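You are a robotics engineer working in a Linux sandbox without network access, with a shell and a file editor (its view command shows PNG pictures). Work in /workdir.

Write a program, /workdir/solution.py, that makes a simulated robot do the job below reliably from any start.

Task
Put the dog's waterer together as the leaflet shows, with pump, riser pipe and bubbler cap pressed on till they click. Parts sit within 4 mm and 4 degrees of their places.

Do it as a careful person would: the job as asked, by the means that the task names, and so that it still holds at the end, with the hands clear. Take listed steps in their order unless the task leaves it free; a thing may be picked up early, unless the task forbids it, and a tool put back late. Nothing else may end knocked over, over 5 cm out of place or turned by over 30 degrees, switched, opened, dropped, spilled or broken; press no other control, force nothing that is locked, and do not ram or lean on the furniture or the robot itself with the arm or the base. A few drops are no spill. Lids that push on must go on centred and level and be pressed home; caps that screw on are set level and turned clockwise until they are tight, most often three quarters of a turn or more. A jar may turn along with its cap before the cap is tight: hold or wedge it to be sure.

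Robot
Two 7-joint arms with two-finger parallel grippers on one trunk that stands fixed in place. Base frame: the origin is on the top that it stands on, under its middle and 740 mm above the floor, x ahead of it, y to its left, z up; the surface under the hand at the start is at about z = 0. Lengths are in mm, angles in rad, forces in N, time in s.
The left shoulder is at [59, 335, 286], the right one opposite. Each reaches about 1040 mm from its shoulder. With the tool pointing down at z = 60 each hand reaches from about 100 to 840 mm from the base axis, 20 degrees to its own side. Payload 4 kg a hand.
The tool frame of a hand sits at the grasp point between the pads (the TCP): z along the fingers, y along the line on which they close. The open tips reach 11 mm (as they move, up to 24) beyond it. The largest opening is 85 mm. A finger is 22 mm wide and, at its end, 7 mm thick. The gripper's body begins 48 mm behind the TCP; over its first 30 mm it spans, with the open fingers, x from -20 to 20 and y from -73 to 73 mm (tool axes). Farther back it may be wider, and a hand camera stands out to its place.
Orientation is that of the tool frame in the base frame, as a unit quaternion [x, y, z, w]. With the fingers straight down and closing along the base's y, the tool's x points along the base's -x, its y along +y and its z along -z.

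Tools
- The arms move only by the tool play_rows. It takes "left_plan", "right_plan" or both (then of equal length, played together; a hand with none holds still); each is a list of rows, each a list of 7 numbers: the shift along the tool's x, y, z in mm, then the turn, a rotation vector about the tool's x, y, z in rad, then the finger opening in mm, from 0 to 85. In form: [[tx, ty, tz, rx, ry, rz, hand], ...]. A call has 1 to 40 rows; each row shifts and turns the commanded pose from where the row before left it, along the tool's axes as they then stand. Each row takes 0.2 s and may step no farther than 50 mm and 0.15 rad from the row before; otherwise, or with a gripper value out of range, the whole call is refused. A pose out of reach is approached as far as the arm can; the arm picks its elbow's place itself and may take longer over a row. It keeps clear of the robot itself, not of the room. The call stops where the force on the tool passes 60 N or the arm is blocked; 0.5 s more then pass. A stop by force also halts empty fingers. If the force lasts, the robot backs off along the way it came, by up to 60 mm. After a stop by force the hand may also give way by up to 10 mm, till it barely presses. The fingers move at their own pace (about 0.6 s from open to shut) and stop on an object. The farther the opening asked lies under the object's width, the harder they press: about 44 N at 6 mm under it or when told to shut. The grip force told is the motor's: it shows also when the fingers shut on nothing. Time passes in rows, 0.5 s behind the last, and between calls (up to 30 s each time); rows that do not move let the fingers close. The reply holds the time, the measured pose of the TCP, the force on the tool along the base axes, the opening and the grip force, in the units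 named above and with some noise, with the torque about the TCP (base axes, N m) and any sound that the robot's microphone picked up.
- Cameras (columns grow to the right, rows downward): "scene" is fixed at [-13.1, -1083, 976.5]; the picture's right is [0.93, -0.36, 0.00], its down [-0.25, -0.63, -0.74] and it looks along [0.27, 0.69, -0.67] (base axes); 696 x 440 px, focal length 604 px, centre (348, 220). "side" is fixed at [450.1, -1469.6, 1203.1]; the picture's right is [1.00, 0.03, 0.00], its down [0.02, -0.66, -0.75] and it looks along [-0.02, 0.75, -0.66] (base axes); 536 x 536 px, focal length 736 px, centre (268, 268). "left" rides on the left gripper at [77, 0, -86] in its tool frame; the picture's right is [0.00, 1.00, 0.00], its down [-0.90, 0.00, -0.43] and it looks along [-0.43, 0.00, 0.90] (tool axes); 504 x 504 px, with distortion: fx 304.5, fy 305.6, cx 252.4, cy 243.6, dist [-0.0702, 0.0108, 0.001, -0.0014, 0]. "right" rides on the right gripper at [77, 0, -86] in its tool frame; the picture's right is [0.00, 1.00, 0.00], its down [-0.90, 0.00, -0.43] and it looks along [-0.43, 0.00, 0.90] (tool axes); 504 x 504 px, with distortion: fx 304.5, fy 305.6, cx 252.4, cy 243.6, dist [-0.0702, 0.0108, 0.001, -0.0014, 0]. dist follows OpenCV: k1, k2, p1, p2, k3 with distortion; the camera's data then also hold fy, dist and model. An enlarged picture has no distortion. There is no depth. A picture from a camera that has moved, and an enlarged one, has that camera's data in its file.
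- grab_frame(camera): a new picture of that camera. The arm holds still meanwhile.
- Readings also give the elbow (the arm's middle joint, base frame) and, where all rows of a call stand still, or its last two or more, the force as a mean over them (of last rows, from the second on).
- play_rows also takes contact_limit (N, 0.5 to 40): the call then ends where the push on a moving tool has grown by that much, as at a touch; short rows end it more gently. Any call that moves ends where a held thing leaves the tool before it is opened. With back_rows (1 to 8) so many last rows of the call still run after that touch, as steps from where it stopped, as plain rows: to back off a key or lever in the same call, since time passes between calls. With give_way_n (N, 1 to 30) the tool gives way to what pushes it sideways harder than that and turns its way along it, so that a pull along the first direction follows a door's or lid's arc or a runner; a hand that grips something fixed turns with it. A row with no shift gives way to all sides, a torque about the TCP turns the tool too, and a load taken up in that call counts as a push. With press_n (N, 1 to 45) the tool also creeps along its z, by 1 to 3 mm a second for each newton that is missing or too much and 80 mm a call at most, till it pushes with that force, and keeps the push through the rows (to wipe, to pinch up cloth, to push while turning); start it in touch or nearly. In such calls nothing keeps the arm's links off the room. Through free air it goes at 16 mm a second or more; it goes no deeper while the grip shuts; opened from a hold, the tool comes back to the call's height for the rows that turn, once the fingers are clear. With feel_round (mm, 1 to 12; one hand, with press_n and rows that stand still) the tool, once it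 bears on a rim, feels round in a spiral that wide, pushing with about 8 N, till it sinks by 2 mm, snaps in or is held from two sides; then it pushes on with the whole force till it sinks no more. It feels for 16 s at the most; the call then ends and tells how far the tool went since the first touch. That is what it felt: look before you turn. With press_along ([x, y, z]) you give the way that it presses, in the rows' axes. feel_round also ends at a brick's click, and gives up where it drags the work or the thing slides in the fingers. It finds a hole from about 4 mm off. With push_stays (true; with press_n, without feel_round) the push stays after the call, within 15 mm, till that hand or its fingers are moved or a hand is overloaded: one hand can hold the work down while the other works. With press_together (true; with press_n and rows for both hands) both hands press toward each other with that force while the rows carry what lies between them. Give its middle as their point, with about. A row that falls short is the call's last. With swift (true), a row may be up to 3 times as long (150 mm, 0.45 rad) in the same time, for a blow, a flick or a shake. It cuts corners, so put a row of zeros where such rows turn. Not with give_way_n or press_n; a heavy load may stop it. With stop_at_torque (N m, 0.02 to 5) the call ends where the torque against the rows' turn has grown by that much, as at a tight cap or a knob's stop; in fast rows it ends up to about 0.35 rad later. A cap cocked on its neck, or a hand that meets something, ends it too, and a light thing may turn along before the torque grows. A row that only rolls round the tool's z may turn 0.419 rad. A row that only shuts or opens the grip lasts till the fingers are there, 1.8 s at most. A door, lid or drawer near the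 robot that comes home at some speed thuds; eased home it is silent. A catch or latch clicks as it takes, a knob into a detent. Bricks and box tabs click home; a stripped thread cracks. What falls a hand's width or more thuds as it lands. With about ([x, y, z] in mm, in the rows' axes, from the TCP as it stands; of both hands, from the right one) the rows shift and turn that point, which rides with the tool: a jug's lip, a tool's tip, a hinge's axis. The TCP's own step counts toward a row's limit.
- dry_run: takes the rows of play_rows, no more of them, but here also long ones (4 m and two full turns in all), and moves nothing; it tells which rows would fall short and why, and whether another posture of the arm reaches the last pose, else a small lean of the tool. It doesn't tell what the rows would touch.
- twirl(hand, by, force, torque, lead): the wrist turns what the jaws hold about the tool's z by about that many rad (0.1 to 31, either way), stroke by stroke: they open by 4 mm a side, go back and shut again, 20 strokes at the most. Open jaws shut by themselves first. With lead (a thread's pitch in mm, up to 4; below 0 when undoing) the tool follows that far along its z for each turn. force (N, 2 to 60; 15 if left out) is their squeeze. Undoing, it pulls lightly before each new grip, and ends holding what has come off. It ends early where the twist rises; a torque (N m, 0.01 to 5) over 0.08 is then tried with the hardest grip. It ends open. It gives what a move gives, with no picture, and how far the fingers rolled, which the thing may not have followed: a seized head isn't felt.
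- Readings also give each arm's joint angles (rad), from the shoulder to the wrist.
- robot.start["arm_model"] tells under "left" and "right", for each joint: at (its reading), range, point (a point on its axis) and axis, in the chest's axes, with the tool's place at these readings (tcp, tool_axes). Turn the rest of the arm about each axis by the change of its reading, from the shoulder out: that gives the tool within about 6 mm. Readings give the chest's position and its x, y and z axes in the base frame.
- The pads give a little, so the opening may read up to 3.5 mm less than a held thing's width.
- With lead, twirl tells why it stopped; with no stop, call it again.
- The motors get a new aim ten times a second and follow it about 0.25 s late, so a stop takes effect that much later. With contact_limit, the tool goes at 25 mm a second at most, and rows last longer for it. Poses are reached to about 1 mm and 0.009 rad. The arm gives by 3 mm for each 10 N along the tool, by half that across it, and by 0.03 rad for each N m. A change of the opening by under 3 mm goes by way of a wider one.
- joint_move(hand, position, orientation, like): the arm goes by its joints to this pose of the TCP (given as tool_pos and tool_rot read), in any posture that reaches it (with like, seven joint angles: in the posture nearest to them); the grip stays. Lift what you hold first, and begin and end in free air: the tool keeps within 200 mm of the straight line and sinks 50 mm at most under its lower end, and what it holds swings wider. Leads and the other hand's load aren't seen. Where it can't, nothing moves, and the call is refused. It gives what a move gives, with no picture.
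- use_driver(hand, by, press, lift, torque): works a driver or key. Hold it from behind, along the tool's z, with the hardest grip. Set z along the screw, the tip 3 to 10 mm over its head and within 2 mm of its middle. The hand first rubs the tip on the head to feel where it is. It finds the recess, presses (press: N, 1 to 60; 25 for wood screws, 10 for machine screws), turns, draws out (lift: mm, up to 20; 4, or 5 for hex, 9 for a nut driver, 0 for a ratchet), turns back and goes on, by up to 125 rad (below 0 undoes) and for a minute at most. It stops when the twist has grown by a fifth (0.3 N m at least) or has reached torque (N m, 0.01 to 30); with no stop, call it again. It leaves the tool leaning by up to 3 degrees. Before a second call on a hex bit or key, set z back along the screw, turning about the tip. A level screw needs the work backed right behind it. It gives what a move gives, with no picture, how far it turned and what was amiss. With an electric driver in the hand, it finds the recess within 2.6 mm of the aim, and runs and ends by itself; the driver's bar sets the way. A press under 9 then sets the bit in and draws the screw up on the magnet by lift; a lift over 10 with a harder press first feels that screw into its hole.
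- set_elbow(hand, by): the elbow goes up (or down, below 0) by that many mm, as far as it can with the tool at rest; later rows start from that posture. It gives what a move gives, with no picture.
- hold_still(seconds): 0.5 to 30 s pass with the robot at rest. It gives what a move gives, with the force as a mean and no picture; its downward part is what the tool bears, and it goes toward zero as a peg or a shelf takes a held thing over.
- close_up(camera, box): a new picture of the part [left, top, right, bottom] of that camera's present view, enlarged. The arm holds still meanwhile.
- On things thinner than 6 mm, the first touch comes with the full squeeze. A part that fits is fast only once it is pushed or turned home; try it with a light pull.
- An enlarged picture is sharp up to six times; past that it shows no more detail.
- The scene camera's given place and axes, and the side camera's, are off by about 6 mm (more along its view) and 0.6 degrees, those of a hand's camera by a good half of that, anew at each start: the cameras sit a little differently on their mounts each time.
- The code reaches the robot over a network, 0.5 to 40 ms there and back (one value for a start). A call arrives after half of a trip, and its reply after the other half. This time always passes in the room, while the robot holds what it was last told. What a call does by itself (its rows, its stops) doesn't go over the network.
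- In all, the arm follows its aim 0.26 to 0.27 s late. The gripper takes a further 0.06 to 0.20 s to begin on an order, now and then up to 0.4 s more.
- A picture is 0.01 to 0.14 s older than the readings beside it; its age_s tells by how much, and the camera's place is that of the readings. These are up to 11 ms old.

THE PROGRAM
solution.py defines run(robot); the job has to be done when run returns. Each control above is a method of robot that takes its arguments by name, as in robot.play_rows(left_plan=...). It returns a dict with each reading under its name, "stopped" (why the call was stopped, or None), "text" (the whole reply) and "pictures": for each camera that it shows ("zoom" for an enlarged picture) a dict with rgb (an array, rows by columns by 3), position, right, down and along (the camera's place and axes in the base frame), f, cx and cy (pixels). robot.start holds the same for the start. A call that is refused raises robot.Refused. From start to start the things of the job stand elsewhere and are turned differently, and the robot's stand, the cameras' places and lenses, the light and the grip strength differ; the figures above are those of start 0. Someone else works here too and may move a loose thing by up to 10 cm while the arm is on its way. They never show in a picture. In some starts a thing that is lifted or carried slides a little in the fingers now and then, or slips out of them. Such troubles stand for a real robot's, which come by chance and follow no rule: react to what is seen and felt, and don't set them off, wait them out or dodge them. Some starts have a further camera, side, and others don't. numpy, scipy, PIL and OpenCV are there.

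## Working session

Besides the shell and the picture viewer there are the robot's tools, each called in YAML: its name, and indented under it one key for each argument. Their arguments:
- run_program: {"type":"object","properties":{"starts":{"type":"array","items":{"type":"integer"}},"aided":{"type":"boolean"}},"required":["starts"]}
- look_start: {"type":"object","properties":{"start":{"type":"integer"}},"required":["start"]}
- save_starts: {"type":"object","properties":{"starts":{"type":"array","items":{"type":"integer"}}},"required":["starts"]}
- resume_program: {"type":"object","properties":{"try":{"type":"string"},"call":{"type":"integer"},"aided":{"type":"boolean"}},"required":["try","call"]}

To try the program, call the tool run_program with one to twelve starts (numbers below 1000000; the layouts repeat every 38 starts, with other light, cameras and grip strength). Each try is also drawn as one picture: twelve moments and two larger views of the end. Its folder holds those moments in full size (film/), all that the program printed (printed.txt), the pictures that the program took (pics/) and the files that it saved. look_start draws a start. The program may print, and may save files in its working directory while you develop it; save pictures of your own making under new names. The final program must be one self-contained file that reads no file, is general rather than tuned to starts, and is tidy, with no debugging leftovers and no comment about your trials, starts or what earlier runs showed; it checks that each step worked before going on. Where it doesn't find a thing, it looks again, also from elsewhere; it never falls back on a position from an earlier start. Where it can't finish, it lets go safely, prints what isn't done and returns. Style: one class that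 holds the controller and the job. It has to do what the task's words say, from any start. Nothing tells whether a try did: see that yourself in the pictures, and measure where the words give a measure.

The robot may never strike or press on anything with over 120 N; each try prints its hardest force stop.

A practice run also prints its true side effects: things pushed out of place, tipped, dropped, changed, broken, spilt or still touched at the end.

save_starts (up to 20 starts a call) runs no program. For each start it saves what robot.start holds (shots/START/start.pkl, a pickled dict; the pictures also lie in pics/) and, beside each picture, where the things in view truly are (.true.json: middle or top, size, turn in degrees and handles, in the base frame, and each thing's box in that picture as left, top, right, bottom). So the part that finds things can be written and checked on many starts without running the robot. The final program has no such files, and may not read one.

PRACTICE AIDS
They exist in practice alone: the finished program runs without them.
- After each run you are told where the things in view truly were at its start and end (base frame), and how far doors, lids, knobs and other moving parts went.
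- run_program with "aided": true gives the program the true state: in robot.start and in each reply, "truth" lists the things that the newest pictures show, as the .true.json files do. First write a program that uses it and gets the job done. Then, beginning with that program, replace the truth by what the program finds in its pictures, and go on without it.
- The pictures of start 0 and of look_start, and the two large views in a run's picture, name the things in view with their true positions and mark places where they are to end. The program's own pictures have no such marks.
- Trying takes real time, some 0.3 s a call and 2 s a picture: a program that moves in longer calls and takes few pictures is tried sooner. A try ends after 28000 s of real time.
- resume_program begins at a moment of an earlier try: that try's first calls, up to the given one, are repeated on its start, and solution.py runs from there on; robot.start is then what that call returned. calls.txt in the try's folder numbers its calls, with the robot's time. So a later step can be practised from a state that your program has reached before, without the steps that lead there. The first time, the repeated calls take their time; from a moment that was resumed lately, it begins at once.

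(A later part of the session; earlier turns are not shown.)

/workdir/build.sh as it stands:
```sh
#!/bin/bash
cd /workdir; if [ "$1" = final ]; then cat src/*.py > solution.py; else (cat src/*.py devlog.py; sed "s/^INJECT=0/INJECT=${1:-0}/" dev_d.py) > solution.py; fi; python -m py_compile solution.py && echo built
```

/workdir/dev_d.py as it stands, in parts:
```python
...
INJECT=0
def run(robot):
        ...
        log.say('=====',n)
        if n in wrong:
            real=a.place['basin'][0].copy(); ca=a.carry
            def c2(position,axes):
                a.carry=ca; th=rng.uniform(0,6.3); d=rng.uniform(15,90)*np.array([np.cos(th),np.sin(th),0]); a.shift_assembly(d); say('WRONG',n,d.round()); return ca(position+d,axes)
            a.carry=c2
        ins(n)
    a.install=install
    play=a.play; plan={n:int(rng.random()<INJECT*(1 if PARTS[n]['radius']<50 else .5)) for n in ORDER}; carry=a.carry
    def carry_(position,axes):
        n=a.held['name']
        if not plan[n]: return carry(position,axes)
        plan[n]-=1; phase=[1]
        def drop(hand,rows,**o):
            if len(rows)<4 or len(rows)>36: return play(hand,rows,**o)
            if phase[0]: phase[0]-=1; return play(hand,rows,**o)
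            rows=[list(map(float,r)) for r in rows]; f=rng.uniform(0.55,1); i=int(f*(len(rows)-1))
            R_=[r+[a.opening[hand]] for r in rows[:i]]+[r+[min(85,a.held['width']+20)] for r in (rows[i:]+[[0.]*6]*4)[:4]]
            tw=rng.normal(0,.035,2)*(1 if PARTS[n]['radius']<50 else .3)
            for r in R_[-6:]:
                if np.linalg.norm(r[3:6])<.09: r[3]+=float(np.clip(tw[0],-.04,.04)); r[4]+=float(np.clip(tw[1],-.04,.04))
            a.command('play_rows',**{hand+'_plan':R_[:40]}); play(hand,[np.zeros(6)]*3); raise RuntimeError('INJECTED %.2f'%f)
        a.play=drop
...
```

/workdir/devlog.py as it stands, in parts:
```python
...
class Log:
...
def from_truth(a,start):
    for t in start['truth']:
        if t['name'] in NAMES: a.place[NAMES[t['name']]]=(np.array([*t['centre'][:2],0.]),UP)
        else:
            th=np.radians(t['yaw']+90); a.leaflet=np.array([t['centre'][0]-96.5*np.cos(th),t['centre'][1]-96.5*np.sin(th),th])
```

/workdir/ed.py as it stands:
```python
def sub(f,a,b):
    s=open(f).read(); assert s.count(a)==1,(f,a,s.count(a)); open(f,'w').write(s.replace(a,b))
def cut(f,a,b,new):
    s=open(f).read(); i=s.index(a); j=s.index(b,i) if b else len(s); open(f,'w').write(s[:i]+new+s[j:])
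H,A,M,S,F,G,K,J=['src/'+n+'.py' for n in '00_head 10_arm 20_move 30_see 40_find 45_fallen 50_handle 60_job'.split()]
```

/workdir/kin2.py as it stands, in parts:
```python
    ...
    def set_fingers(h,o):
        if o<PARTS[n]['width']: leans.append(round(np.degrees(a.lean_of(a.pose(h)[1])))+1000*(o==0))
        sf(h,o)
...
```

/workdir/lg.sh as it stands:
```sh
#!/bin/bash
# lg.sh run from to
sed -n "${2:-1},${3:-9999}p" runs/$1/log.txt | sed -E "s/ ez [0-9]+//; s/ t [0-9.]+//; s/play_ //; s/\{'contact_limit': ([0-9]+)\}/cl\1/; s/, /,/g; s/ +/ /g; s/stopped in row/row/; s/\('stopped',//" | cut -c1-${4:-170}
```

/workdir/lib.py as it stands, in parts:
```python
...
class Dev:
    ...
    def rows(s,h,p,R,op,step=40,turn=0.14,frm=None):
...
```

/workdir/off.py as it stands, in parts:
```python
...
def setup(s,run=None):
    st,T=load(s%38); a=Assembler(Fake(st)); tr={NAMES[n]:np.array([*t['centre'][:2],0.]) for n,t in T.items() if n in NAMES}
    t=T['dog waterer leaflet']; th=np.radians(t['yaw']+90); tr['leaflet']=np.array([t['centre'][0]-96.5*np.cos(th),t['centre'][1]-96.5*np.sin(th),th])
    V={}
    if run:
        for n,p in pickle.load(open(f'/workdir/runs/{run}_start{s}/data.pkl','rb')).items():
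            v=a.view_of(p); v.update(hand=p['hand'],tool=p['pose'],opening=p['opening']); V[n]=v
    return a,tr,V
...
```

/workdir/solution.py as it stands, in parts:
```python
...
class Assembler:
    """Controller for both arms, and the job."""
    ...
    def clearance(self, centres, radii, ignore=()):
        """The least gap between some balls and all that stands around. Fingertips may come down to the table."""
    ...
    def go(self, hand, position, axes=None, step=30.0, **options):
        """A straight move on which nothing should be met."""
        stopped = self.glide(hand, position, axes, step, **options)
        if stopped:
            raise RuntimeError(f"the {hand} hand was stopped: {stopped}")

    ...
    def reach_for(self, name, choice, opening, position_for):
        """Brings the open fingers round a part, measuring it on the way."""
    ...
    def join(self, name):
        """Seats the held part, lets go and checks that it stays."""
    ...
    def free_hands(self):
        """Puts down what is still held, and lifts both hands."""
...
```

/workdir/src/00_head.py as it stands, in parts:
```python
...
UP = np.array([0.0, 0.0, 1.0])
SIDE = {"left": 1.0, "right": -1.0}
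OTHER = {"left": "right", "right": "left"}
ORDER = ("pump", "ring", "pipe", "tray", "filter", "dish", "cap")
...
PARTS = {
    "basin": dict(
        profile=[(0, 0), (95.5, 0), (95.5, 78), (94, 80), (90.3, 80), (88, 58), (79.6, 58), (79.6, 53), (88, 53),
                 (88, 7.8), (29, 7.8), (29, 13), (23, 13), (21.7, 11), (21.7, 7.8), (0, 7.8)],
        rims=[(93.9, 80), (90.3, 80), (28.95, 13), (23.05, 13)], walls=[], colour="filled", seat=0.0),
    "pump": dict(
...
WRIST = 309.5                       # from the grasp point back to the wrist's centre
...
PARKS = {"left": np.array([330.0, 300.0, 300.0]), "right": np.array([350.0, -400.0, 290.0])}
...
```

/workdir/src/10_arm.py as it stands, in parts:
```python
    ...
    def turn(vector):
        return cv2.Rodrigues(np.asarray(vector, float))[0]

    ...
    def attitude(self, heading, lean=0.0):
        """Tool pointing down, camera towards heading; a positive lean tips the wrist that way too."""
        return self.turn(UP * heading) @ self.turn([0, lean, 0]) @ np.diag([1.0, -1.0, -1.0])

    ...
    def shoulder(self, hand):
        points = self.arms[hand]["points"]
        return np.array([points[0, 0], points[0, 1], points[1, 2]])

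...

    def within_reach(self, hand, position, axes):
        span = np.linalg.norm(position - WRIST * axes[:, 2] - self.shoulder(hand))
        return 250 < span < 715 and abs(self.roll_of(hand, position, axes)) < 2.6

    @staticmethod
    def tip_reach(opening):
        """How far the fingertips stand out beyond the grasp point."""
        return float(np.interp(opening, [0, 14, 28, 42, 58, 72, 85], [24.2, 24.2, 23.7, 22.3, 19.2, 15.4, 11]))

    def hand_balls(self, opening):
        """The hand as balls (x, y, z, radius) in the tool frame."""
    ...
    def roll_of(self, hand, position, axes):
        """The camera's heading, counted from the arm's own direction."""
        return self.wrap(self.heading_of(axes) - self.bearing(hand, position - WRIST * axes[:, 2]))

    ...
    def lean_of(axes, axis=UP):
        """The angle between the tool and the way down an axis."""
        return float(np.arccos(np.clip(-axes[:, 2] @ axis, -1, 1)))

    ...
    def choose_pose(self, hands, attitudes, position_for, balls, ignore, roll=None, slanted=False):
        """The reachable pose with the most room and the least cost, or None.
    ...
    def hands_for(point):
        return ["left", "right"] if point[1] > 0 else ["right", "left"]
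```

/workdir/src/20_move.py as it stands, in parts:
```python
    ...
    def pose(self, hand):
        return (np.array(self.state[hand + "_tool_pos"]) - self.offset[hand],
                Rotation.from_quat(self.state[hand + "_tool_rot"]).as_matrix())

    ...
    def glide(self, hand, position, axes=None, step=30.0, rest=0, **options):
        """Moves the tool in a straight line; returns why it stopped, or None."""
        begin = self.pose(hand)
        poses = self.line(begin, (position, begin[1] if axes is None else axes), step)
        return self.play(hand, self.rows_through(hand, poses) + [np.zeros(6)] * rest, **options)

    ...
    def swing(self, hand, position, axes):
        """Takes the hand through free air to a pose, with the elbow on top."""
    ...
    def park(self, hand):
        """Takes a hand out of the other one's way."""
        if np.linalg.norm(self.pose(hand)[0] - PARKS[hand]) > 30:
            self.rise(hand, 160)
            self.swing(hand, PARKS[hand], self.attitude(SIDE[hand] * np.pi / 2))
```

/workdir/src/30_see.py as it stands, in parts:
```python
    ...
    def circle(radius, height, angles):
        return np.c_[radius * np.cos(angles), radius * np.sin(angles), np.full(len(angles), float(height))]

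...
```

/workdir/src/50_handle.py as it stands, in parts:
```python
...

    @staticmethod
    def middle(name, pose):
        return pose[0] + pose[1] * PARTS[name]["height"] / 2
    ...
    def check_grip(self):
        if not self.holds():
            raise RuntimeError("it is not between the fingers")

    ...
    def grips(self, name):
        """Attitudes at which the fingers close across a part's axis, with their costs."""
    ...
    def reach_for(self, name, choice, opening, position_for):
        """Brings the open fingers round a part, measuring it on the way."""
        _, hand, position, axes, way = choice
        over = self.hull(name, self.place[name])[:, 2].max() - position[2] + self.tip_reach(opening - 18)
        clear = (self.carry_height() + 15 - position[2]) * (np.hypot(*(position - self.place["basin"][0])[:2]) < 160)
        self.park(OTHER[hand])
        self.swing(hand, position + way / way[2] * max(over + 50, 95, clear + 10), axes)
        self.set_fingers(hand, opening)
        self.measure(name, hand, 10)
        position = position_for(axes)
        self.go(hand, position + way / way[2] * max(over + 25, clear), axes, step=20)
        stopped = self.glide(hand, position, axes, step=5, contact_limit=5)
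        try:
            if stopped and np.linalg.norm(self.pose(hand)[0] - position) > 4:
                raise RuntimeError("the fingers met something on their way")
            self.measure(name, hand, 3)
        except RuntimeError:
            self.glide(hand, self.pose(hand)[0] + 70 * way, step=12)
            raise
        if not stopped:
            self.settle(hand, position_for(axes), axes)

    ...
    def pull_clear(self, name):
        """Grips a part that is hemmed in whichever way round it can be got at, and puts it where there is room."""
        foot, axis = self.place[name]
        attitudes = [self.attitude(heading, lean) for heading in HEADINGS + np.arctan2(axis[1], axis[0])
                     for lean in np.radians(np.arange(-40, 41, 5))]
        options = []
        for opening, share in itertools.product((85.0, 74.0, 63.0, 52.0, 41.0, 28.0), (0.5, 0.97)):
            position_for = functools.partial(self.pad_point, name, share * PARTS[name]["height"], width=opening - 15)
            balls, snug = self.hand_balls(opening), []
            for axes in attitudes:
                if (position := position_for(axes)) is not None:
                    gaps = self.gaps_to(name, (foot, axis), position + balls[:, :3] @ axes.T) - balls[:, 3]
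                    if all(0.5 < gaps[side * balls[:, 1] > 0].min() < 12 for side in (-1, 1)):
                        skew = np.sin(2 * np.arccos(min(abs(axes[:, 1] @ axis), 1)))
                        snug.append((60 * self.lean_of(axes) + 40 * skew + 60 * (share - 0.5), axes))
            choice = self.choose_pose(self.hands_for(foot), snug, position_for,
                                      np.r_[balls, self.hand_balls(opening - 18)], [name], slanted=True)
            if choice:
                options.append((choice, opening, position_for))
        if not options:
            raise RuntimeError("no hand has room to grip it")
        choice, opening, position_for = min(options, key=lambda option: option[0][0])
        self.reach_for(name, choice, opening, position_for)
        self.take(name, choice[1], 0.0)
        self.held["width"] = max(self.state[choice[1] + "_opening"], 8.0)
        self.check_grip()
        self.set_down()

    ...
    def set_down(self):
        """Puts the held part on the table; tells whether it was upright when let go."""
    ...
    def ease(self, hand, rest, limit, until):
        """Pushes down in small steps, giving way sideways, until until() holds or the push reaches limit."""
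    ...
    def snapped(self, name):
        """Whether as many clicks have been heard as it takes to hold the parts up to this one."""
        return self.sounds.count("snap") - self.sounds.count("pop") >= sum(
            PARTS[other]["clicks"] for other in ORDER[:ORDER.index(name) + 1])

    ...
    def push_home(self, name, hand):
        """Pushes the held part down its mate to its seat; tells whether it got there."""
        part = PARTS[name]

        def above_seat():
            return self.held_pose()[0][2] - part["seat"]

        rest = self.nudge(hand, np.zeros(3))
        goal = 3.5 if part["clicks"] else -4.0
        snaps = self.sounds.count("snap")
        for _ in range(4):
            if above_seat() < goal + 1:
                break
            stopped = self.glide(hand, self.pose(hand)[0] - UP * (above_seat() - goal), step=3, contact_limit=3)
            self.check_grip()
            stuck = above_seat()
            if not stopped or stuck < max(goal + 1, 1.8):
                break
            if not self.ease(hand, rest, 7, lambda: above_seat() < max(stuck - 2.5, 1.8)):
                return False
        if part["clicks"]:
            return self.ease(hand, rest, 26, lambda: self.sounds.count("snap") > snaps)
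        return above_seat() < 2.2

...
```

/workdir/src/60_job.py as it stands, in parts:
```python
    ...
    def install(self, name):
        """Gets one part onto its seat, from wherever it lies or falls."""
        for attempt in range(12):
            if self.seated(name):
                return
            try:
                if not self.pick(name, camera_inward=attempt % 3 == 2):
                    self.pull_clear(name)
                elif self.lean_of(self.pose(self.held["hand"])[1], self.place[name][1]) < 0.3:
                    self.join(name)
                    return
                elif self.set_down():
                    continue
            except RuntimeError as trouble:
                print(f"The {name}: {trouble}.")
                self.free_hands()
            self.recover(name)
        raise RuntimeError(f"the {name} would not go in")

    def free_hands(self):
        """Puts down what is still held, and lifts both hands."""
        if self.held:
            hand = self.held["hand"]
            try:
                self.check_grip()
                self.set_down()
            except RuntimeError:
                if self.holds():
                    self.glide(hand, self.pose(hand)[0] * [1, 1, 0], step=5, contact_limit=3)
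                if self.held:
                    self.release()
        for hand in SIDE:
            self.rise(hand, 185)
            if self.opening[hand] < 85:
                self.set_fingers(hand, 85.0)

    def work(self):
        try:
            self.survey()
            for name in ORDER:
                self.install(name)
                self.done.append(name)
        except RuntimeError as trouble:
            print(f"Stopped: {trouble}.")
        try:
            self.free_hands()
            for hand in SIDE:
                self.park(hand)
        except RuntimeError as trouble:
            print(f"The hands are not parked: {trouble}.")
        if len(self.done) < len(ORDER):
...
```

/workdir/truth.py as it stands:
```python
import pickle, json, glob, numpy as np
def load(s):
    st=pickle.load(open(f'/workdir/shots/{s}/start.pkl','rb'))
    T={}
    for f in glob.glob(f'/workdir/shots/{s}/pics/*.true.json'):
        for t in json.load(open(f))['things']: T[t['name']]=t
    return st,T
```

```bash
cd /workdir && n=$(grep -n "===== cap" runs/026_start106/log.txt | head -1 | cut -d: -f1); ./lg.sh 026_start106 $n $((n+48)) 220
```

```text
===== cap
260 joint r 1 [349.8,-400.0,290.3] F [1.0,0.1,0.6] op 85.3 0.1 
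261 joint l 1 [154.4,-341.8,124.2] F [-0.1,-0.6,-0.6] op 85.3 0.0 
262 l 2 [154.2,-341.7,124.3] F [-0.06,-0.23,0.02] op 64.2 0.1 
 fit#40 cap left mid [ 150.49 -343.73 12.9 ] moved [-0.87 0.19 0. ] tilt 0.0 q 0.98 true [151.0,-344.0,13.0] tilt 0
265 l 3 [154.5,-342.7,110.8] F [-0.4,-0.8,-0.1] op 64.2 0.0 
266 l 17 cl5 [154.5,-342.4,110.6] F [-0.2,-0.9,0.5] op 64.2 0.1 
 fit#41 cap left mid [ 150.72 -343.82 12.9 ] moved [ 0.23 -0.09 0. ] tilt 0.0 q 0.99 true [151.0,-344.0,13.0] tilt 0
269 l 2 [154.5,-342.4,110.6] F [-0.6,0.2,-0.6] op 64.2 0.1 
270 l 2 [154.5,-342.4,110.6] F [0.2,1.0,-0.2] op 64.2 0.1 
271 l 2 [154.5,-342.4,110.6] F [-0.3,0.3,0.0] op 64.2 0.0 
272 l 2 [154.5,-342.4,110.6] F [-1.1,0.1,-0.2] op 64.2 0.1 
273 l 2 [154.4,-341.8,110.4] F [0.13,-0.04,0.04] op 36.3 0.0 
PRINT The cap: it is not between the fingers.
274 l 2 [154.4,-341.8,110.4] F [-0.35,-0.02,-0.11] op 64.5 0.0 
275 l 7 [155.5,-342.4,202.2] F [-0.1,-0.3,-1.1] op 64.0 0.0 
276 l 2 [155.4,-342.4,202.2] F [-0.16,-0.06,0.09] op 85.3 0.2 
RECOVER cap [151.0,-344.0,13.0] 0
278 joint l 1 [330.4,300.7,300.1] F [0.0,0.4,-0.3] op 85.3 0.0 
279 joint r 1 [174.2,-324.5,290.0] F [0.1,0.4,-0.4] op 85.3 0.0 
 shot 8
282 joint r 1 [368.4,-407.2,294.8] F [0.4,0.0,-0.9] op 85.3 0.1 
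283 joint r 1 [174.8,-360.4,180.1] F [0.9,0.6,0.1] op 85.3 0.0 
284 r 3 [129.9,-414.5,178.8] F [0.1,0.1,-0.3] op 85.3 0.1 
 shot 9
289 r 5 [221.1,-307.5,181.2] F [0.3,1.4,0.4] op 85.3 0.0 
 shot 10
 identify cap 0.98 (array([ 151.04,-343.68, 13.27]),array([-0.01, 0. , 1. ]))
PRINT cap found ([151,-344,13],0) true ([151,-344,13],0) calls 276 293
294 joint r 1 [350.4,-400.0,290.2] F [0.2,0.2,0.0] op 85.3 0.1 
295 joint l 1 [153.2,-341.8,124.3] F [-0.1,1.0,0.5] op 85.3 0.2 
296 l 2 [153.4,-341.9,124.0] F [-0.15,0.02,-0.03] op 64.3 0.1 
 fit#42 cap left mid [ 150.52 -343.99 12.9 ] moved [-0.61 -0.27 0. ] tilt 0.0 q 0.98 true [151.0,-344.0,13.0] tilt 0
299 l 3 [153.8,-342.5,111.1] F [-0.5,0.1,0.1] op 64.3 0.1 
300 l 17 cl5 [153.9,-342.3,111.1] F [0.6,0.5,0.4] op 64.3 0.1 
 fit#43 cap left mid [ 150.58 -343.97 12.9 ] moved [0.06 0.02 0. ] tilt 0.0 q 0.99 true [151.0,-344.0,13.0] tilt 0
303 l 2 [153.9,-342.3,111.1] F [-1.0,0.6,-0.5] op 64.3 0.0 
304 l 2 [153.9,-342.4,111.1] F [0.3,0.0,0.6] op 64.3 0.0 
305 l 2 [153.9,-342.4,111.1] F [-0.5,-0.5,-0.5] op 64.3 0.1 
306 l 2 [153.9,-342.3,111.1] F [0.3,0.2,0.1] op 64.3 0.1 
307 l 2 [154.0,-342.3,110.8] F [-0.11,0.18,0.21] op 36.8 0.2 
PRINT The cap: it is not between the fingers.
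308 l 2 [154.0,-342.3,110.7] F [-0.03,-0.01,0.08] op 64.6 0.0 
309 l 7 [151.4,-340.9,199.7] F [-0.4,0.1,0.1] op 64.6 0.1 
310 l 2 [151.4,-340.9,199.6] F [0.22,-0.13,0.15] op 85.0 0.1 
RECOVER cap [151.0,-344.0,13.0] 0
312 joint l 1 [330.5,300.9,299.8] F [0.0,0.0,0.4] op 85.0 0.1 
313 joint r 1 [173.8,-325.2,290.1] F [-0.4,0.3,-0.4] op 85.3 0.1 
 shot 11
```

```bash
cd /workdir && cat kin.py; grep -n "fell\|short" runs/026_start106/full.txt | head -5 | cut -c1-300; sed -n '/^266 /,/^267 /p' runs/026_start106/full.txt | head -30 | cut -c1-250
```

```text
from off import *
import sys
class Refused(Exception): pass
class Kin:
    Refused=Refused
    def __init__(s,st): s.start=st; s.st={k:v for k,v in st.items() if k not in('pictures','arm_model')}; s.st['stopped']=None; s.worst=(99,''); s.bad=[]
    def note(s,h,poses,tag):
        a=s.a; b=a.hand_balls(a.opening[h]); ign=[s.target]
        if a.held and a.held['hand']==h and 'pose' in a.held and tag=='rows' and a.opening[h]<a.held['width']: b=a.load_balls()
        if tag=='swing' and not a.held: ign=[]
        near=[np.hypot(*(p-a.place['basin'][0])[:2])<45 for p,R in poses]
        if all(near): ign+=['basin',*a.done]
        g=a.pose_clearance(poses,b,ign)
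        if g<s.worst[0]: s.worst=(round(g,1),tag,s.target,h,np.round(poses[-1][0]).tolist())
        if s.target and tag=='rows' and not all(a.within_reach(h,*p) for p in poses): s.bad.append(('reach',s.target,np.round(poses[-1][0]).tolist()))
    def put(s,h,p,R):
        s.st=dict(s.st); s.st[h+'_tool_pos']=p; s.st[h+'_tool_rot']=Rotation.from_matrix(R).as_quat(); s.st[h+'_mean force']=[0,0,0]
        return s.st
    def play_rows(s,left_plan=None,right_plan=None,contact_limit=None):
        h='left' if left_plan else 'right'; p,R=np.array(s.st[h+'_tool_pos'],float),Rotation.from_quat(s.st[h+'_tool_rot']).as_matrix(); poses=[]
        for r in left_plan or right_plan:
            assert np.linalg.norm(r[:3])<=50 and np.linalg.norm(r[3:6])<=.15,r
            p=p+R@r[:3]; R=R@s.a.turn(r[3:6]); poses.append((p,R))
        s.put(h,p,R); s.st[h+'_opening']=max(r[6],s.a.held['width'] if s.a.held and s.a.held['hand']==h else 0)
        if np.abs(np.array(left_plan or right_plan)[:,:6]).any():
            s.note(h,poses,'rows'); q=s.a.posture(h,p,R)
            if q is None: s.target and s.bad.append(('ik',s.target,np.round(p).tolist()))
            else: s.st[h+'_joint angles']=q
        return s.st
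    def joint_move(s,hand,position,orientation,like):
        q0=np.array(s.st[hand+'_joint angles']); q1=np.array(like)
        s.note(hand,[s.a.forward(hand,q0+t*(q1-q0))[:2] for t in np.linspace(0,1,30)],'swing')
        s.put(hand,np.array(position),Rotation.from_quat(orientation).as_matrix()); s.st[hand+'_joint angles']=q1; s.swings+=1; return s.st
def make(sn):
    a0,tr,_=setup(sn); k=Kin(a0.robot.start); a=Assembler(k); k.a=a; k.target=''; k.swing_all=True; k.swings=0; k.downs=[]
    a.leaflet=tr['leaflet']; a.place={n:(tr[n],UP) for n in PARTS}
    a.look=lambda *x,**y:1; a.fit=lambda n,v,p,*x,**y:(p,1.0); a.solve_mount=lambda *x:1.0
    a.search=lambda *x,**y:None; a.recover=lambda n:None
    def push(n,h):
        a.go(h,a.pose(h)[0]-UP*(a.held_pose()[0][2]-PARTS[n]['seat'])); a.sounds+=['snap']*PARTS[n]['clicks']; return True
    a.push_home=push
    ins=a.install; sd=a.set_down
    def install(n): k.target=n; ins(n)
    def set_down(*x): k.downs.append(k.target); return sd(*x)
    a.install=install; a.set_down=set_down
    return a,k,tr
if __name__=='__main__':
    import io,contextlib
    for sn in (map(int,sys.argv[1:]) if sys.argv[1:] else range(38)):
        a,k,tr=make(sn); t=time.time(); f=io.StringIO()
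        with contextlib.redirect_stdout(f): a.work()
        out=[l for l in f.getvalue().splitlines() if not l.lower().startswith(('done','the waterer'))]
        if out or k.bad or k.downs or k.worst[0]<8 or len(a.done)<7: print(sn,len(a.done),k.worst,k.downs,k.bad[:2],out[:2],k.swings,round(time.time()-t))
4364:left hand out of reach, approached as far as the arm can: row 1 (row 1: the arm would meet the robot's body; short by 3.0 mm and 0.0 rad)
4385:left hand out of reach, approached as far as the arm can: row 1 (row 1: the arm would meet the robot's body; short by 5.0 mm and 0.0 rad)
4429:left hand out of reach, approached as far as the arm can: row 1 (row 1: the arm would meet the robot's body; short by 25.0 mm and 0.0 rad)
4450:left hand out of reach, approached as far as the arm can: row 1 (row 1: the arm would meet the robot's body; short by 24.0 mm and 0.0 rad)
4471:left hand out of reach, approached as far as the arm can: row 1 (row 1: the arm would meet the robot's body; short by 24.0 mm and 0.0 rad)
266 play_rows time_s: 460.3
left_tool_pos: [154.5, -342.4, 110.6]
left_tool_rot: [0.96, 0.259, -0.1, 0.026]
left_wrist_force: [-0.2, -0.9, 0.5]
left_moment: [0.0, -0.03, 0.02]
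left_opening: 64.2
left_grip_force: 0.1
left_joint angles: [1.339, 1.018, -0.002, 0.855, -0.209, 1.216, -1.798]
left_elbow: [147.0, -15.8, 506.6]
left hand out of reach, approached as far as the arm can: row 1 (row 1: the arm would meet the robot's body; short by 5.0 mm and 0.0 rad)
right_tool_pos: [349.8, -399.8, 290.2]
right_tool_rot: [-0.707, 0.707, -0.001, 0.0]
right_wrist_force: [-0.1, -0.6, -0.1]
right_moment: [0.04, -0.02, 0.02]
right_opening: 85.3
right_grip_force: 0.1
right_joint angles: [-0.122, 0.002, 0.119, 1.916, 0.002, 1.222, -1.332]
right_elbow: [58.8, -335.0, 708.3]
left joints allow a turn about the tool's z of: [0.0, -0.175]
chest position: [-0.1, -0.0, 285.7]
chest axes: [[1.0, 0.0, 0.0], [0.0, 1.0, 0.0], [0.0, 0.0, 1.0]]
267 play_rows time_s: 461.1
```

```bash
cd /workdir && grep -c "out of reach" runs/02*/full.txt | grep -v ":0"; for f in $(grep -l "out of reach" runs/02*/full.txt | grep -v 026_start106); do echo $f; awk '/^[0-9]+ [a-z_]+ time_s/{c=$1} /_tool_pos/{p[$1]=$0} /out of reach/{h=$1"_tool_pos:"; print c, p[h], substr($0,55,140)}' $f | head -4; done
```

```text
runs/026_start106/full.txt:72
```

```bash
cd /workdir && export OMP_NUM_THREADS=1 && python - <<'E'
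from ed import *
cut(A,'    def within_reach(','    @staticmethod\n    def tip_reach','''    def within_reach(self, hand, position, axes):
        """Whether a pose suits the arm's length and roll, and keeps away from where the other arm is parked."""
        wrist = position - WRIST * axes[:, 2]
        other = np.linspace(self.shoulder(OTHER[hand]), PARKS[OTHER[hand]], 6)
        return (250 < np.linalg.norm(wrist - self.shoulder(hand)) < 715
                and abs(self.roll_of(hand, position, axes)) < 2.6
                and np.linalg.norm((other[:, None] - [position, wrist])[..., :2], axis=2).min() > 180)

''')
sub(K,'''            if stopped and np.linalg.norm(self.pose(hand)[0] - position) > 4:
                raise RuntimeError("the fingers met something on their way")''','''            if np.linalg.norm(self.pose(hand)[0] - position) > (4 if stopped else 7):
                raise RuntimeError("the fingers did not get all the way to it")''')
E
cat > t21.py <<'E'
from off import *
import sys
a,tr,_=setup(0); a.leaflet=tr['leaflet']; a.place={'basin':(tr['basin'],UP)}
for n in sys.argv[1:]:
    print(n)
    for r in (78,90,105,120,140,165,190,220):
        row=[]
        for b in (-120,-90,-60,-30,0,30,60):
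            p=a.shoulder('right')*[1,1,0]+r*np.array([np.cos(np.radians(b)),np.sin(np.radians(b)),0]); a.place[n]=(p,UP); w=PARTS[n]['width']
            for op in (w+18,w+9):
                c=a.choose_pose(a.hands_for(p),a.grips(n),functools.partial(a.grip_point,n),a.hand_balls(op),[n],slanted=True)
                if c: break
            row.append('%s%2d'%(c[1][0],np.degrees(a.lean_of(c[3]))) if c else ' - ')
        print(r,*row)
    del a.place[n]
E
python t21.py cap pump > /tmp/a0 & python t21.py ring pipe > /tmp/a1; wait; paste /tmp/a0 /tmp/a1; python - <<'E'
from off import *
L=[]
for s in range(38):
    a,tr,_=setup(s)
    for n in ORDER:
        for h in SIDE:
            d=(tr[n]-a.shoulder(h))[:2]
            if np.hypot(*d)<190: L.append((round(np.hypot(*d)),round(np.degrees(np.arctan2(d[1],d[0]))),h[0],n,s))
print(sorted(L))
E
```

```text
cap	ring
78 r36 r36 r36 r36 r36 r36 r36	78 r36 r36 r36 r36 r36 r36 r36
90 r32 r32 r32 r32 r32 r32 r32	90 r32 r32 r32 r32 r32 r32 r32
105 r27 r27 r27 r27 r27 r27 r27	105 r27 r27 r27 r27 r27 r27 r27
120 r24 r24 r24 r24 r24 r24 r24	120 r24 r24 r24 r24 r24 r24 r24
140 r19 r19 r19 r19 r19 r19 r19	140 r19 r19 r19 r19 r19 r19 r19
165 r15 r15 r15 r15 r15 r15 r15	165 r15 r15 r15 r15 r15 r15 r15
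190 r11 r11 r11 r11 r11 r11 r11	190 r11 r11 r11 r11 r11 r11 r11
220 r 7 r 7 r 7 r 7 r 7 r 7 r 7	220 r 7 r 7 r 7 r 7 r 7 r 7 r 7
pump	pipe
78 r36 r36 r36 r36 r36 r36 r36	78 r32 r32 r32 r32 r32 r32 r32
90 r32 r32 r32 r32 r32 r32 r32	90 r32 r32 r32 r32 r32 r32 r32
105 r27 r27 r27 r27 r27 r27 r27	105 r27 r27 r27 r27 r27 r27 r27
120 r24 r24 r24 r24 r24 r24 r24	120 r24 r24 r24 r24 r24 r24 r24
140 r19 r19 r19 r19 r19 r19 r19	140 r19 r19 r19 r19 r19 r19 r19
165 r15 r15 r15 r15 r15 r15 r15	165 r15 r15 r15 r15 r15 r15 r15
190 r11 r11 r11 r11 r11 r11 r11	190 r 7 r 7 r 7 r 7 r 7 r 7 r 7
220 r 7 r 7 r 7 r 7 r 7 r 7 r 7	220 r 4 r 4 r 4 r 4 r 4 r 4 r 4
[(92, -9, 'r', 'cap', 30), (98, -90, 'r', 'ring', 13), (105, -12, 'r', 'cap', 36), (117, -98, 'r', 'pump', 9), (118, -75, 'r', 'ring', 20), (136, -35, 'r', 'pump', 2), (161, -11, 'r', 'dish', 27), (172, -14, 'r', 'dish', 21), (176, -9, 'r', 'dish', 16), (177, -93, 'r', 'cap', 27), (178, -46, 'r', 'ring', 30), (178, 25, 'r', 'dish', 26), (180, -70, 'r', 'pump', 17), (180, -34, 'r', 'ring', 24), (180, -32, 'l', 'tray', 23), (184, -44, 'r', 'cap', 3), (186, -15, 'r', 'dish', 7), (189, -69, 'l', 'tray', 25)]
```

```bash
cd /workdir && cat > dev_f.py <<'E'

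def run(robot):
    log=Log(robot); a=Assembler(log); from_truth(a,robot.start); del a.place['cap']; real=[t for t in robot.start['truth'] if 'cap' in t['name']]
    if real: a.place['x']=(np.array([*real[0]['centre'][:2],0.]),UP); PARTS['x']=PARTS['cap']
    for hand in SIDE: a.go(hand,np.array([min(a.pose(hand)[0][0],410),a.pose(hand)[0][1],285]))
    n='cap'; out=[]
    pts=[a.shoulder('right')*[1,1,0]+r*np.array([np.cos(np.radians(b)),np.sin(np.radians(b)),0]) for r in (80,100,135) for b in (-120,-70,-20,30,70)]
    pts+=[np.array([x,y,0.]) for x,y in ((110,0),(115,-60),(130,-110),(100,-150),(60,-180),(150,0),(120,60),(140,290),(100,200),(-30,-520),(0,-620))]
    for p in pts:
        a.place.pop(n,None)
        if a.clearance(p[None]+2*UP,np.zeros(1))<26: continue
        a.place[n]=(p,UP); w=PARTS[n]['width']
        for op in (w+18,w+9):
            c=a.choose_pose(a.hands_for(p),a.grips(n),functools.partial(a.grip_point,n),a.hand_balls(op),[n],slanted=True)
            if c: break
        if not c: out.append(f'{p[:2].round()} none'); continue
        a.measure=lambda *k:None
        try: a.reach_for(n,c,op,functools.partial(a.grip_point,n)); r='ok'
        except RuntimeError as e: r=str(e)[:60]
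        out.append(f"{p[:2].round()} {c[1][0]}{np.degrees(a.lean_of(c[3])):.0f} {r} {np.linalg.norm(a.pose(c[1])[0]-c[2]):.1f}")
        a.free_hands()
    print('; '.join(out))
E
cat src/*.py devlog.py dev_f.py > solution.py; python - <<'E'
from off import *
L=[]
for s in range(38):
    a,tr,_=setup(s)
    L.append((round(min(np.hypot(*(tr[n]-c)[:2])-PARTS[n]['radius'] for n in PARTS for c in (a.shoulder('right'),np.array([0,0,0.])))),s))
print(sorted(L)[::-1][:6])
E
```

```text
[(218, 15), (206, 12), (191, 0), (188, 22), (173, 32), (162, 34)]
```

run_program:
  starts: [15]
  aided: true

```text
start 15: the program ran to its end; ended at 404 s after 201 calls; force stops 0; side effects: none; picture: runs/027_start15/film.png
truly, at the start (base frame, mm): waterer basin middle [336.0, -31.0, 40.0], turned -95.0 degrees; foam ring middle [608.0, -246.0, 12.0], turned 110.0 degrees; filter tray middle [310.0, 210.0, 10.0], turned -81.0 degrees; carbon filter middle [497.0, 431.0, 9.0], turned 164.0 degrees; drinking dish middle [357.0, -432.0, 12.0], turned 82.0 degrees; waterer pump middle [522.0, -403.0, 21.0], turned -58.0 degrees; riser pipe middle [472.0, -9.0, 38.0], turned 79.0 degrees; bubbler cap middle [515.0, -160.0, 13.0], turned 8.0 degrees; dog waterer leaflet middle [658.0, 61.0, 133.0], turned -89.0 degrees
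truly, at the end (base frame, mm): waterer basin middle [336.0, -31.0, 40.0], turned -95.0 degrees; foam ring middle [608.0, -246.0, 12.0], turned 110.0 degrees; filter tray middle [310.0, 210.0, 10.0], turned -81.0 degrees; carbon filter middle [497.0, 431.0, 9.0], turned 164.0 degrees; drinking dish middle [357.0, -432.0, 12.0], turned 82.0 degrees; waterer pump middle [522.0, -403.0, 21.0], turned -58.0 degrees; riser pipe middle [472.0, -9.0, 38.0], turned 79.0 degrees; bubbler cap middle [515.0, -160.0, 13.0], turned 8.0 degrees
[  20. -399.] r32 ok 0.7; [  88. -405.] r32 ok 0.3; [ 135. -358.] r32 ok 0.6; [ 129. -290.] r32 ok 0.8; [  88. -255.] r32 ok 0.5; [  10. -417.] r28 ok 0.8; [  94. -424.] r28 ok 0.9; [ 154. -364.] r28 ok 0.6; [ 147. -280.] r28 ok 0.2; [  94. -236.] r28 ok 0.5; [  -7. -447.] r24 ok 0.4; [ 106. -457.] r24 ok 0.4; [ 187. -376.] r24 ok 0.6; [ 177. -263.] r24 ok 0.8; [ 106. -203.] r24 ok 0.6; [110.   0.] r12 ok 0.4; [115. -60.] r0 ok 0.9; [ 130. -110.] r4 ok 0.7; [ 100. -150.] r12 ok 0.5; [  60. -180.] r20 ok 0.4; [150.   0.] r0 ok 0.7; [120.  60.] l0 ok 0.6; [140. 290.] l32 ok 0.5; [100. 200.] l24 ok 0.3; [ -30. -520.] r8 ok 0.6; [   0. -620.] r0 ok 1.3
```

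```bash
cd /workdir && export OMP_NUM_THREADS=1 && python - <<'E'
from ed import *
sub(K,'''            return self.ease(hand, rest, 26, lambda: self.sounds.count("snap") > snaps)
''','''            return self.ease(hand, rest, 26, lambda: self.snapped(name)) or self.sounds.count("snap") > snaps
''')
sub(K,'''        """Grips a part that is hemmed in whichever way round it can be got at, and puts it where there is room."""
''','''        """Grips a hemmed-in part whichever way round it can be got at and puts it in the open; False if it can't."""
''')
sub(K,'''        if not options:
            raise RuntimeError("no hand has room to grip it")
''','''        if not options:
            return False
''')
sub(K,'''        self.check_grip()
        self.set_down()

    def aim_held(''','''        self.check_grip()
        self.set_down()
        return True

    def drag_clear(self, name):
        """Rests the shut fingers on a part that no grip can get at, and draws it towards free room."""
        middle = self.middle(name, self.place[name])
        shift = max(self.circle(24, 0, HEADINGS),
                    key=lambda shift: self.clearance(np.array([middle + shift + 30 * UP]), np.zeros(1), [name]))
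        attitudes = [(60 * abs(lean), self.attitude(heading, lean))
                     for heading in HEADINGS for lean in np.radians(np.arange(-30, 31, 5))]
        choice = self.choose_pose(self.hands_for(middle), attitudes,
                                  lambda axes: middle + 3 * UP - self.tip_reach(0) * axes[:, 2],
                                  self.hand_balls(0.0), [name], slanted=True)
        if choice is None:
            raise RuntimeError("no hand has room to get at it")
        _, hand, position, axes, way = choice
        self.park(OTHER[hand])
        self.swing(hand, position + 125 * way, axes)
        self.set_fingers(hand, 0.0)
        if self.glide(hand, position, axes, step=4, contact_limit=2):
            self.glide(hand, self.pose(hand)[0] + shift - UP, step=3, contact_limit=12)
        self.go(hand, self.pose(hand)[0] + 125 * way, step=15)
        self.set_fingers(hand, 85.0)

    def aim_held(''')
sub(J,'''                    self.pull_clear(name)
''','''                    if not self.pull_clear(name):
                        self.drag_clear(name)
''')
sub('dev_d.py',"; carry=a.carry\n","; carry=a.carry\n    if INJECT==2: plan={n:3*(n=='pipe') for n in ORDER}; globals()['ORDER']=ORDER[:3]\n")
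sub('dev_d.py',"i=int(f*(len(rows)-1))\n","""i=int(f*(len(rows)-1))
            if INJECT==2:
                p,R=a.pose(hand); D=[]
                for r in rows: p=p+R@r[:3]; R=R@a.turn(r[3:6]); D.append(np.hypot(*(p-a.place['basin'][0])[:2]))
                i=int(np.argmin(np.abs(np.array(D)-rng.uniform(45,68))))+1; rows=rows[:i]
""")
E
cat kin2.py | head -50; ./build.sh 2
```

```text
from kin import *
from multiprocessing import Pool
import io,contextlib
REST={'pump':[(45,0),(120,90),(181,142)],'pipe':[(22,0),(181,94.5)],'cap':[(35,0),(85,55),(181,180)],'ring':[(65,0),(115,90),(181,180)]}
def pose_at(a,n,xy,tilt,az,floor=0):
    t=np.radians(tilt); ax=np.array([np.sin(t)*np.cos(az),np.sin(t)*np.sin(az),np.cos(t)]); f=np.r_[xy,0]-ax*PARTS[n]['height']/2
    return f+UP*(floor-a.hull(n,(f,ax))[:,2].min()),ax
def one(i):
    cv2.setNumThreads(1); rng=np.random.default_rng(i); sn=i%38; a,k,tr=make(sn); n=['pump','pipe','cap','pipe','pump','cap','ring'][i%7]
    for name, (foot, _) in a.place.items(): a.walls = np.maximum(a.walls, foot[:2] + PARTS[name]["radius"] + [45, 10])
    for o in ORDER[:ORDER.index(n)]: a.done.append(o); a.place[o]=(tr['basin']+UP*PARTS[o]['seat'],UP); a.sounds+=['snap']*PARTS[o]['clicks']
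    for h in SIDE: k.put(h,PARKS[h],a.attitude(SIDE[h]*np.pi/2)); k.st[h+'_joint angles']=a.posture(h,PARKS[h],a.attitude(SIDE[h]*np.pi/2))
    a.state=k.st; inb=MODE=='basin'
    for _ in range(999):
        tilt=rng.choice({'pump':[90,90,90,142] if not inb else [0,90],'pipe':[94.5] if not inb else [0,94.5,94.5],'cap':[180,180,55],'ring':[90] if not inb else [0]}[n]); az=rng.uniform(0,6.28)
        f=rng.choice([0,0,rng.uniform()]); xy=(tr[n]*(1-f)+tr['basin']*f)[:2]+rng.normal(0,45,2); floor=0
        if inb: xy=tr['basin'][:2]+rng.uniform(-70,70,2); floor=7.8 if n!='cap' else 79.5
        p=pose_at(a,n,xy,tilt,az,floor); H=a.hull(n,p)
        if a.clearance(H,np.zeros(len(H)),[n])>(-.6 if inb else 0) and (not inb or np.hypot(*(xy-tr['basin'][:2]))<70) and a.support_gap(n,p)>-1.2: break
    a.place[n]=p; hist=[tilt]; leans=[]
    def recover(n):
        f,ax=a.place[n]; t=np.degrees(np.arccos(ax[2])); hist.append(round(t))
        if len(hist)>5 or out.getvalue(): raise RuntimeError('giving up')
        a.place[n]=pose_at(a,n,a.middle(n,(f,ax))[:2],next(r for l,r in REST[n] if t<l),np.arctan2(ax[1],ax[0]))
    a.recover=recover; t=time.time(); out=io.StringIO(); ok=True
    sf=a.set_fingers
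    def set_fingers(h,o):
        if o<PARTS[n]['width']: leans.append(round(np.degrees(a.lean_of(a.pose(h)[1])))+1000*(o==0))
        sf(h,o)
    a.set_fingers=set_fingers
    with contextlib.redirect_stdout(out):
        try: a.install(n)
        except RuntimeError as e: ok=False
    return ok,f"{i} {n} {xy.round().tolist()} r{np.hypot(*(xy-tr['basin'][:2])):.0f} {np.array(hist).tolist()} leans {leans} worst {k.worst[:2]} {k.bad[:1]} {out.getvalue()[:60].strip()} {time.time()-t:.0f}s",k.worst[0]<0 or len(hist)>3 or max(leans+[0])>999
MODE=sys.argv[1]
if __name__=='__main__':
    n=m=0
    with Pool() as P:
        for ok,s,odd in P.imap(one,range(int(sys.argv[2]),int(sys.argv[3]))):
            n+=ok; m+=1
            if not ok or odd or m<3: print(ok,s,flush=True)
    print(n,m)
built
```

run_program:
  starts: [109,110,111,112]
  aided: true

```text
start 109: the program ran to its end; ended at 1199 s after 509 calls; force stops 0; side effects: none; picture: runs/028_start109/film.png
truly, at the start (base frame, mm): waterer basin middle [403.0, -120.0, 40.0], turned -97.0 degrees; foam ring middle [554.0, -449.0, 12.0], turned -75.0 degrees; filter tray middle [171.0, 121.0, 10.0], turned -76.0 degrees; carbon filter middle [394.0, 231.0, 9.0], turned -110.0 degrees; drinking dish middle [300.0, -563.0, 12.0], turned 66.0 degrees; waterer pump middle [469.0, -300.0, 21.0], turned 27.0 degrees; riser pipe middle [248.0, -368.0, 38.0], turned 40.0 degrees; bubbler cap middle [537.0, -535.0, 13.0], turned 114.0 degrees; dog waterer leaflet middle [647.0, -64.0, 133.0], turned -86.0 degrees
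truly, at the end (base frame, mm): waterer basin middle [387.0, -116.0, 40.0], turned -90.0 degrees; foam ring middle [392.0, -108.0, 39.0], turned -38.0 degrees; filter tray middle [171.0, 121.0, 10.0], turned -76.0 degrees; carbon filter middle [394.0, 231.0, 9.0], turned -110.0 degrees; drinking dish middle [300.0, -563.0, 12.0], turned 66.0 degrees; waterer pump middle [387.0, -116.0, 29.0], turned 47.0 degrees; riser pipe middle [350.0, -166.0, 17.0], turned -138.0 degrees; bubbler cap middle [537.0, -535.0, 13.0], turned 114.0 degrees
The pipe: INJECTED 0.75.
  pipe found ([394, -181, 46], 0) true ([394, -181, 46], 0) calls 115 166
The pipe: INJECTED 0.86.
  pipe found ([350, -145, 18], 94) true ([350, -145, 17], 94) calls 182 208
  pipe found ([359, -151, 19], 94) true ([359, -151, 17], 94) calls 214 229
The pipe: it is not between the fingers.
  pipe found ([349, -166, 17], 94) true ([350, -167, 17], 94) calls 246 262
  pipe found ([350, -166, 17], 94) true ([350, -167, 17], 94) calls 268 294
  pipe found ([350, -167, 18], 94) true ([350, -167, 17], 94) calls 300 326
  pipe found ([349, -167, 17], 94) true ([350, -167, 17], 94) calls 332 358
  pipe found ([349, -167, 18], 94) true ([350, -167, 17], 94) calls 364 390
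  pipe found ([349, -166, 17], 94) true ([350, -167, 17], 94) calls 396 422
  pipe found ([350, -166, 17], 94) true ([350, -166, 17], 94) calls 428 454
  pipe found ([350, -166, 18], 94) true ([350, -166, 17], 94) calls 460 486
  pipe found ([350, -166, 18], 94) true ([350, -166, 17], 94) calls 492 507
Stopped: the pipe would not go in.
Not put in: pipe.
sn th th po sn calls 509

start 110: the program ran to its end; ended at 1174 s after 552 calls; force stops 0; side effects: none; picture: runs/028_start110/film.png
truly, at the start (base frame, mm): waterer basin middle [360.0, -80.0, 40.0], turned -18.0 degrees; foam ring middle [465.0, -570.0, 12.0], turned -155.0 degrees; filter tray middle [401.0, 149.0, 10.0], turned -90.0 degrees; carbon filter middle [444.0, 369.0, 9.0], turned -159.0 degrees; drinking dish middle [318.0, -320.0, 12.0], turned 176.0 degrees; waterer pump middle [487.0, -246.0, 21.0], turned 134.0 degrees; riser pipe middle [507.0, -339.0, 38.0], turned 62.0 degrees; bubbler cap middle [520.0, -476.0, 13.0], turned -83.0 degrees; dog waterer leaflet middle [667.0, -88.0, 133.0], turned -88.0 degrees
truly, at the end (base frame, mm): waterer basin middle [360.0, -80.0, 40.0], turned -18.0 degrees; foam ring middle [360.0, -80.0, 25.0], turned -86.0 degrees; filter tray middle [401.0, 149.0, 10.0], turned -90.0 degrees; carbon filter middle [444.0, 369.0, 9.0], turned -159.0 degrees; drinking dish middle [318.0, -320.0, 12.0], turned 176.0 degrees; waterer pump middle [360.0, -80.0, 29.0], turned 163.0 degrees; riser pipe middle [210.0, 80.0, 38.0], turned 90.0 degrees; bubbler cap middle [520.0, -476.0, 13.0], turned -83.0 degrees
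The pipe: INJECTED 0.91.
  pipe found ([382, -103, 43], 44) true ([381, -103, 43], 44) calls 120 135
The pipe: it is not where it was seen.
Looking for the pipe: joint_move was refused: it found no way there; nothing mov
  pipe found None true ([210, 80, 38], 0) calls 164 550
Stopped: cannot find the pipe.
Not put in: pipe.
sn calls 552

start 111: the program crashed; ended at 599 s after 316 calls; force stops 0; side effects: none; picture: runs/028_start111/film.png
truly, at the start (base frame, mm): waterer basin middle [389.0, -41.0, 40.0], turned -91.0 degrees; foam ring middle [574.0, -280.0, 12.0], turned 23.0 degrees; filter tray middle [314.0, 236.0, 10.0], turned -89.0 degrees; carbon filter middle [507.0, 401.0, 9.0], turned 4.0 degrees; drinking dish middle [280.0, -279.0, 12.0], turned -68.0 degrees; waterer pump middle [526.0, -370.0, 21.0], turned 152.0 degrees; riser pipe middle [505.0, -183.0, 38.0], turned 105.0 degrees; bubbler cap middle [500.0, -498.0, 13.0], turned -25.0 degrees; dog waterer leaflet middle [645.0, 47.0, 133.0], turned -91.0 degrees
truly, at the end (base frame, mm): waterer basin middle [389.0, -41.0, 40.0], turned -91.0 degrees; foam ring middle [388.0, -40.0, 25.0], turned 60.0 degrees; filter tray middle [314.0, 236.0, 10.0], turned -89.0 degrees; carbon filter middle [507.0, 401.0, 9.0], turned 4.0 degrees; drinking dish middle [280.0, -279.0, 12.0], turned -68.0 degrees; waterer pump middle [389.0, -41.0, 29.0], turned -158.0 degrees; riser pipe middle [389.0, -41.0, 76.0], turned -29.0 degrees; bubbler cap middle [500.0, -498.0, 13.0], turned -25.0 degrees
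The pipe: INJECTED 0.74.
  pipe found ([373, -86, 17], 95) true ([373, -85, 17], 94) calls 117 143
  pipe found ([167, -81, 9], 94) true ([167, -81, 9], 94) calls 167 183
  pipe found ([174, 72, 38], 0) true ([173, 72, 38], 0) calls 204 220
The pipe: INJECTED 0.62.
  pipe found ([342, -24, 46], 0) true ([341, -24, 46], 0) calls 238 254
The pipe: INJECTED 0.81.
  pipe found ([348, -29, 46], 0) true ([348, -29, 46], 0) calls 270 285
Traceback (most recent call last):
  File "solution.py", line 1672, in run
    try: a.work(); say(' '.join(s[:2] for s in a.sounds),'calls',log.n)
         ~~~~~~^^
  File "solution.py", line 1555, in work
    elif not self.snapped("cap"):
             ~~~~~~~~~~~~^^^^^^^
  File "solution.py", line 1365, in snapped
    PARTS[other]["clicks"] for other in ORDER[:ORDER.index(name) + 1])
                                               ~~~~~~~~~~~^^^^^^
ValueError: tuple.index(x): x not in tuple

start 112: the program crashed; ended at 681 s after 377 calls; force stops 0; side effects: none; picture: runs/028_start112/film.png
truly, at the start (base frame, mm): waterer basin middle [374.0, -59.0, 40.0], turned -113.0 degrees; foam ring middle [398.0, -512.0, 12.0], turned -173.0 degrees; filter tray middle [214.0, 188.0, 10.0], turned -86.0 degrees; carbon filter middle [539.0, 420.0, 9.0], turned -46.0 degrees; drinking dish middle [312.0, -300.0, 12.0], turned 2.0 degrees; waterer pump middle [478.0, -269.0, 21.0], turned 3.0 degrees; riser pipe middle [475.0, -417.0, 38.0], turned -43.0 degrees; bubbler cap middle [163.0, -352.0, 13.0], turned 19.0 degrees; dog waterer leaflet middle [654.0, 39.0, 133.0], turned -93.0 degrees
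truly, at the end (base frame, mm): waterer basin middle [381.0, -47.0, 40.0], turned -129.0 degrees; foam ring middle [380.0, -45.0, 38.0], turned -152.0 degrees; filter tray middle [214.0, 188.0, 10.0], turned -86.0 degrees; carbon filter middle [539.0, 420.0, 9.0], turned -46.0 degrees; drinking dish middle [312.0, -300.0, 12.0], turned 2.0 degrees; waterer pump middle [380.0, -47.0, 29.0], turned 5.0 degrees; riser pipe middle [380.0, -47.0, 76.0], turned 146.0 degrees; bubbler cap middle [163.0, -352.0, 13.0], turned 19.0 degrees
The pipe: INJECTED 0.64.
  pipe found ([426, -50, 18], 94) true ([426, -50, 17], 94) calls 114 140
The pipe: the left  5 (left hand): the held thing left the tool; the commanded p
  pipe found ([426, -60, 17], 94) true ([426, -60, 17], 94) calls 158 185
  pipe found ([588, -213, 9], 94) true ([588, -213, 9], 94) calls 211 226
The pipe: INJECTED 0.77.
  pipe found ([406, -79, 46], 0) true ([407, -80, 46], 0) calls 265 280
The pipe: INJECTED 0.80.
  pipe found ([540, -290, 38], 0) true ([540, -290, 38], 0) calls 308 323
Traceback (most recent call last):
  File "solution.py", line 1672, in run
    try: a.work(); say(' '.join(s[:2] for s in a.sounds),'calls',log.n)
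         ~~~~~~^^
  File "solution.py", line 1555, in work
    elif not self.snapped("cap"):
             ~~~~~~~~~~~~^^^^^^^
  File "solution.py", line 1365, in snapped
    PARTS[other]["clicks"] for other in ORDER[:ORDER.index(name) + 1])
                                               ~~~~~~~~~~~^^^^^^
ValueError: tuple.index(x): x not in tuple
```

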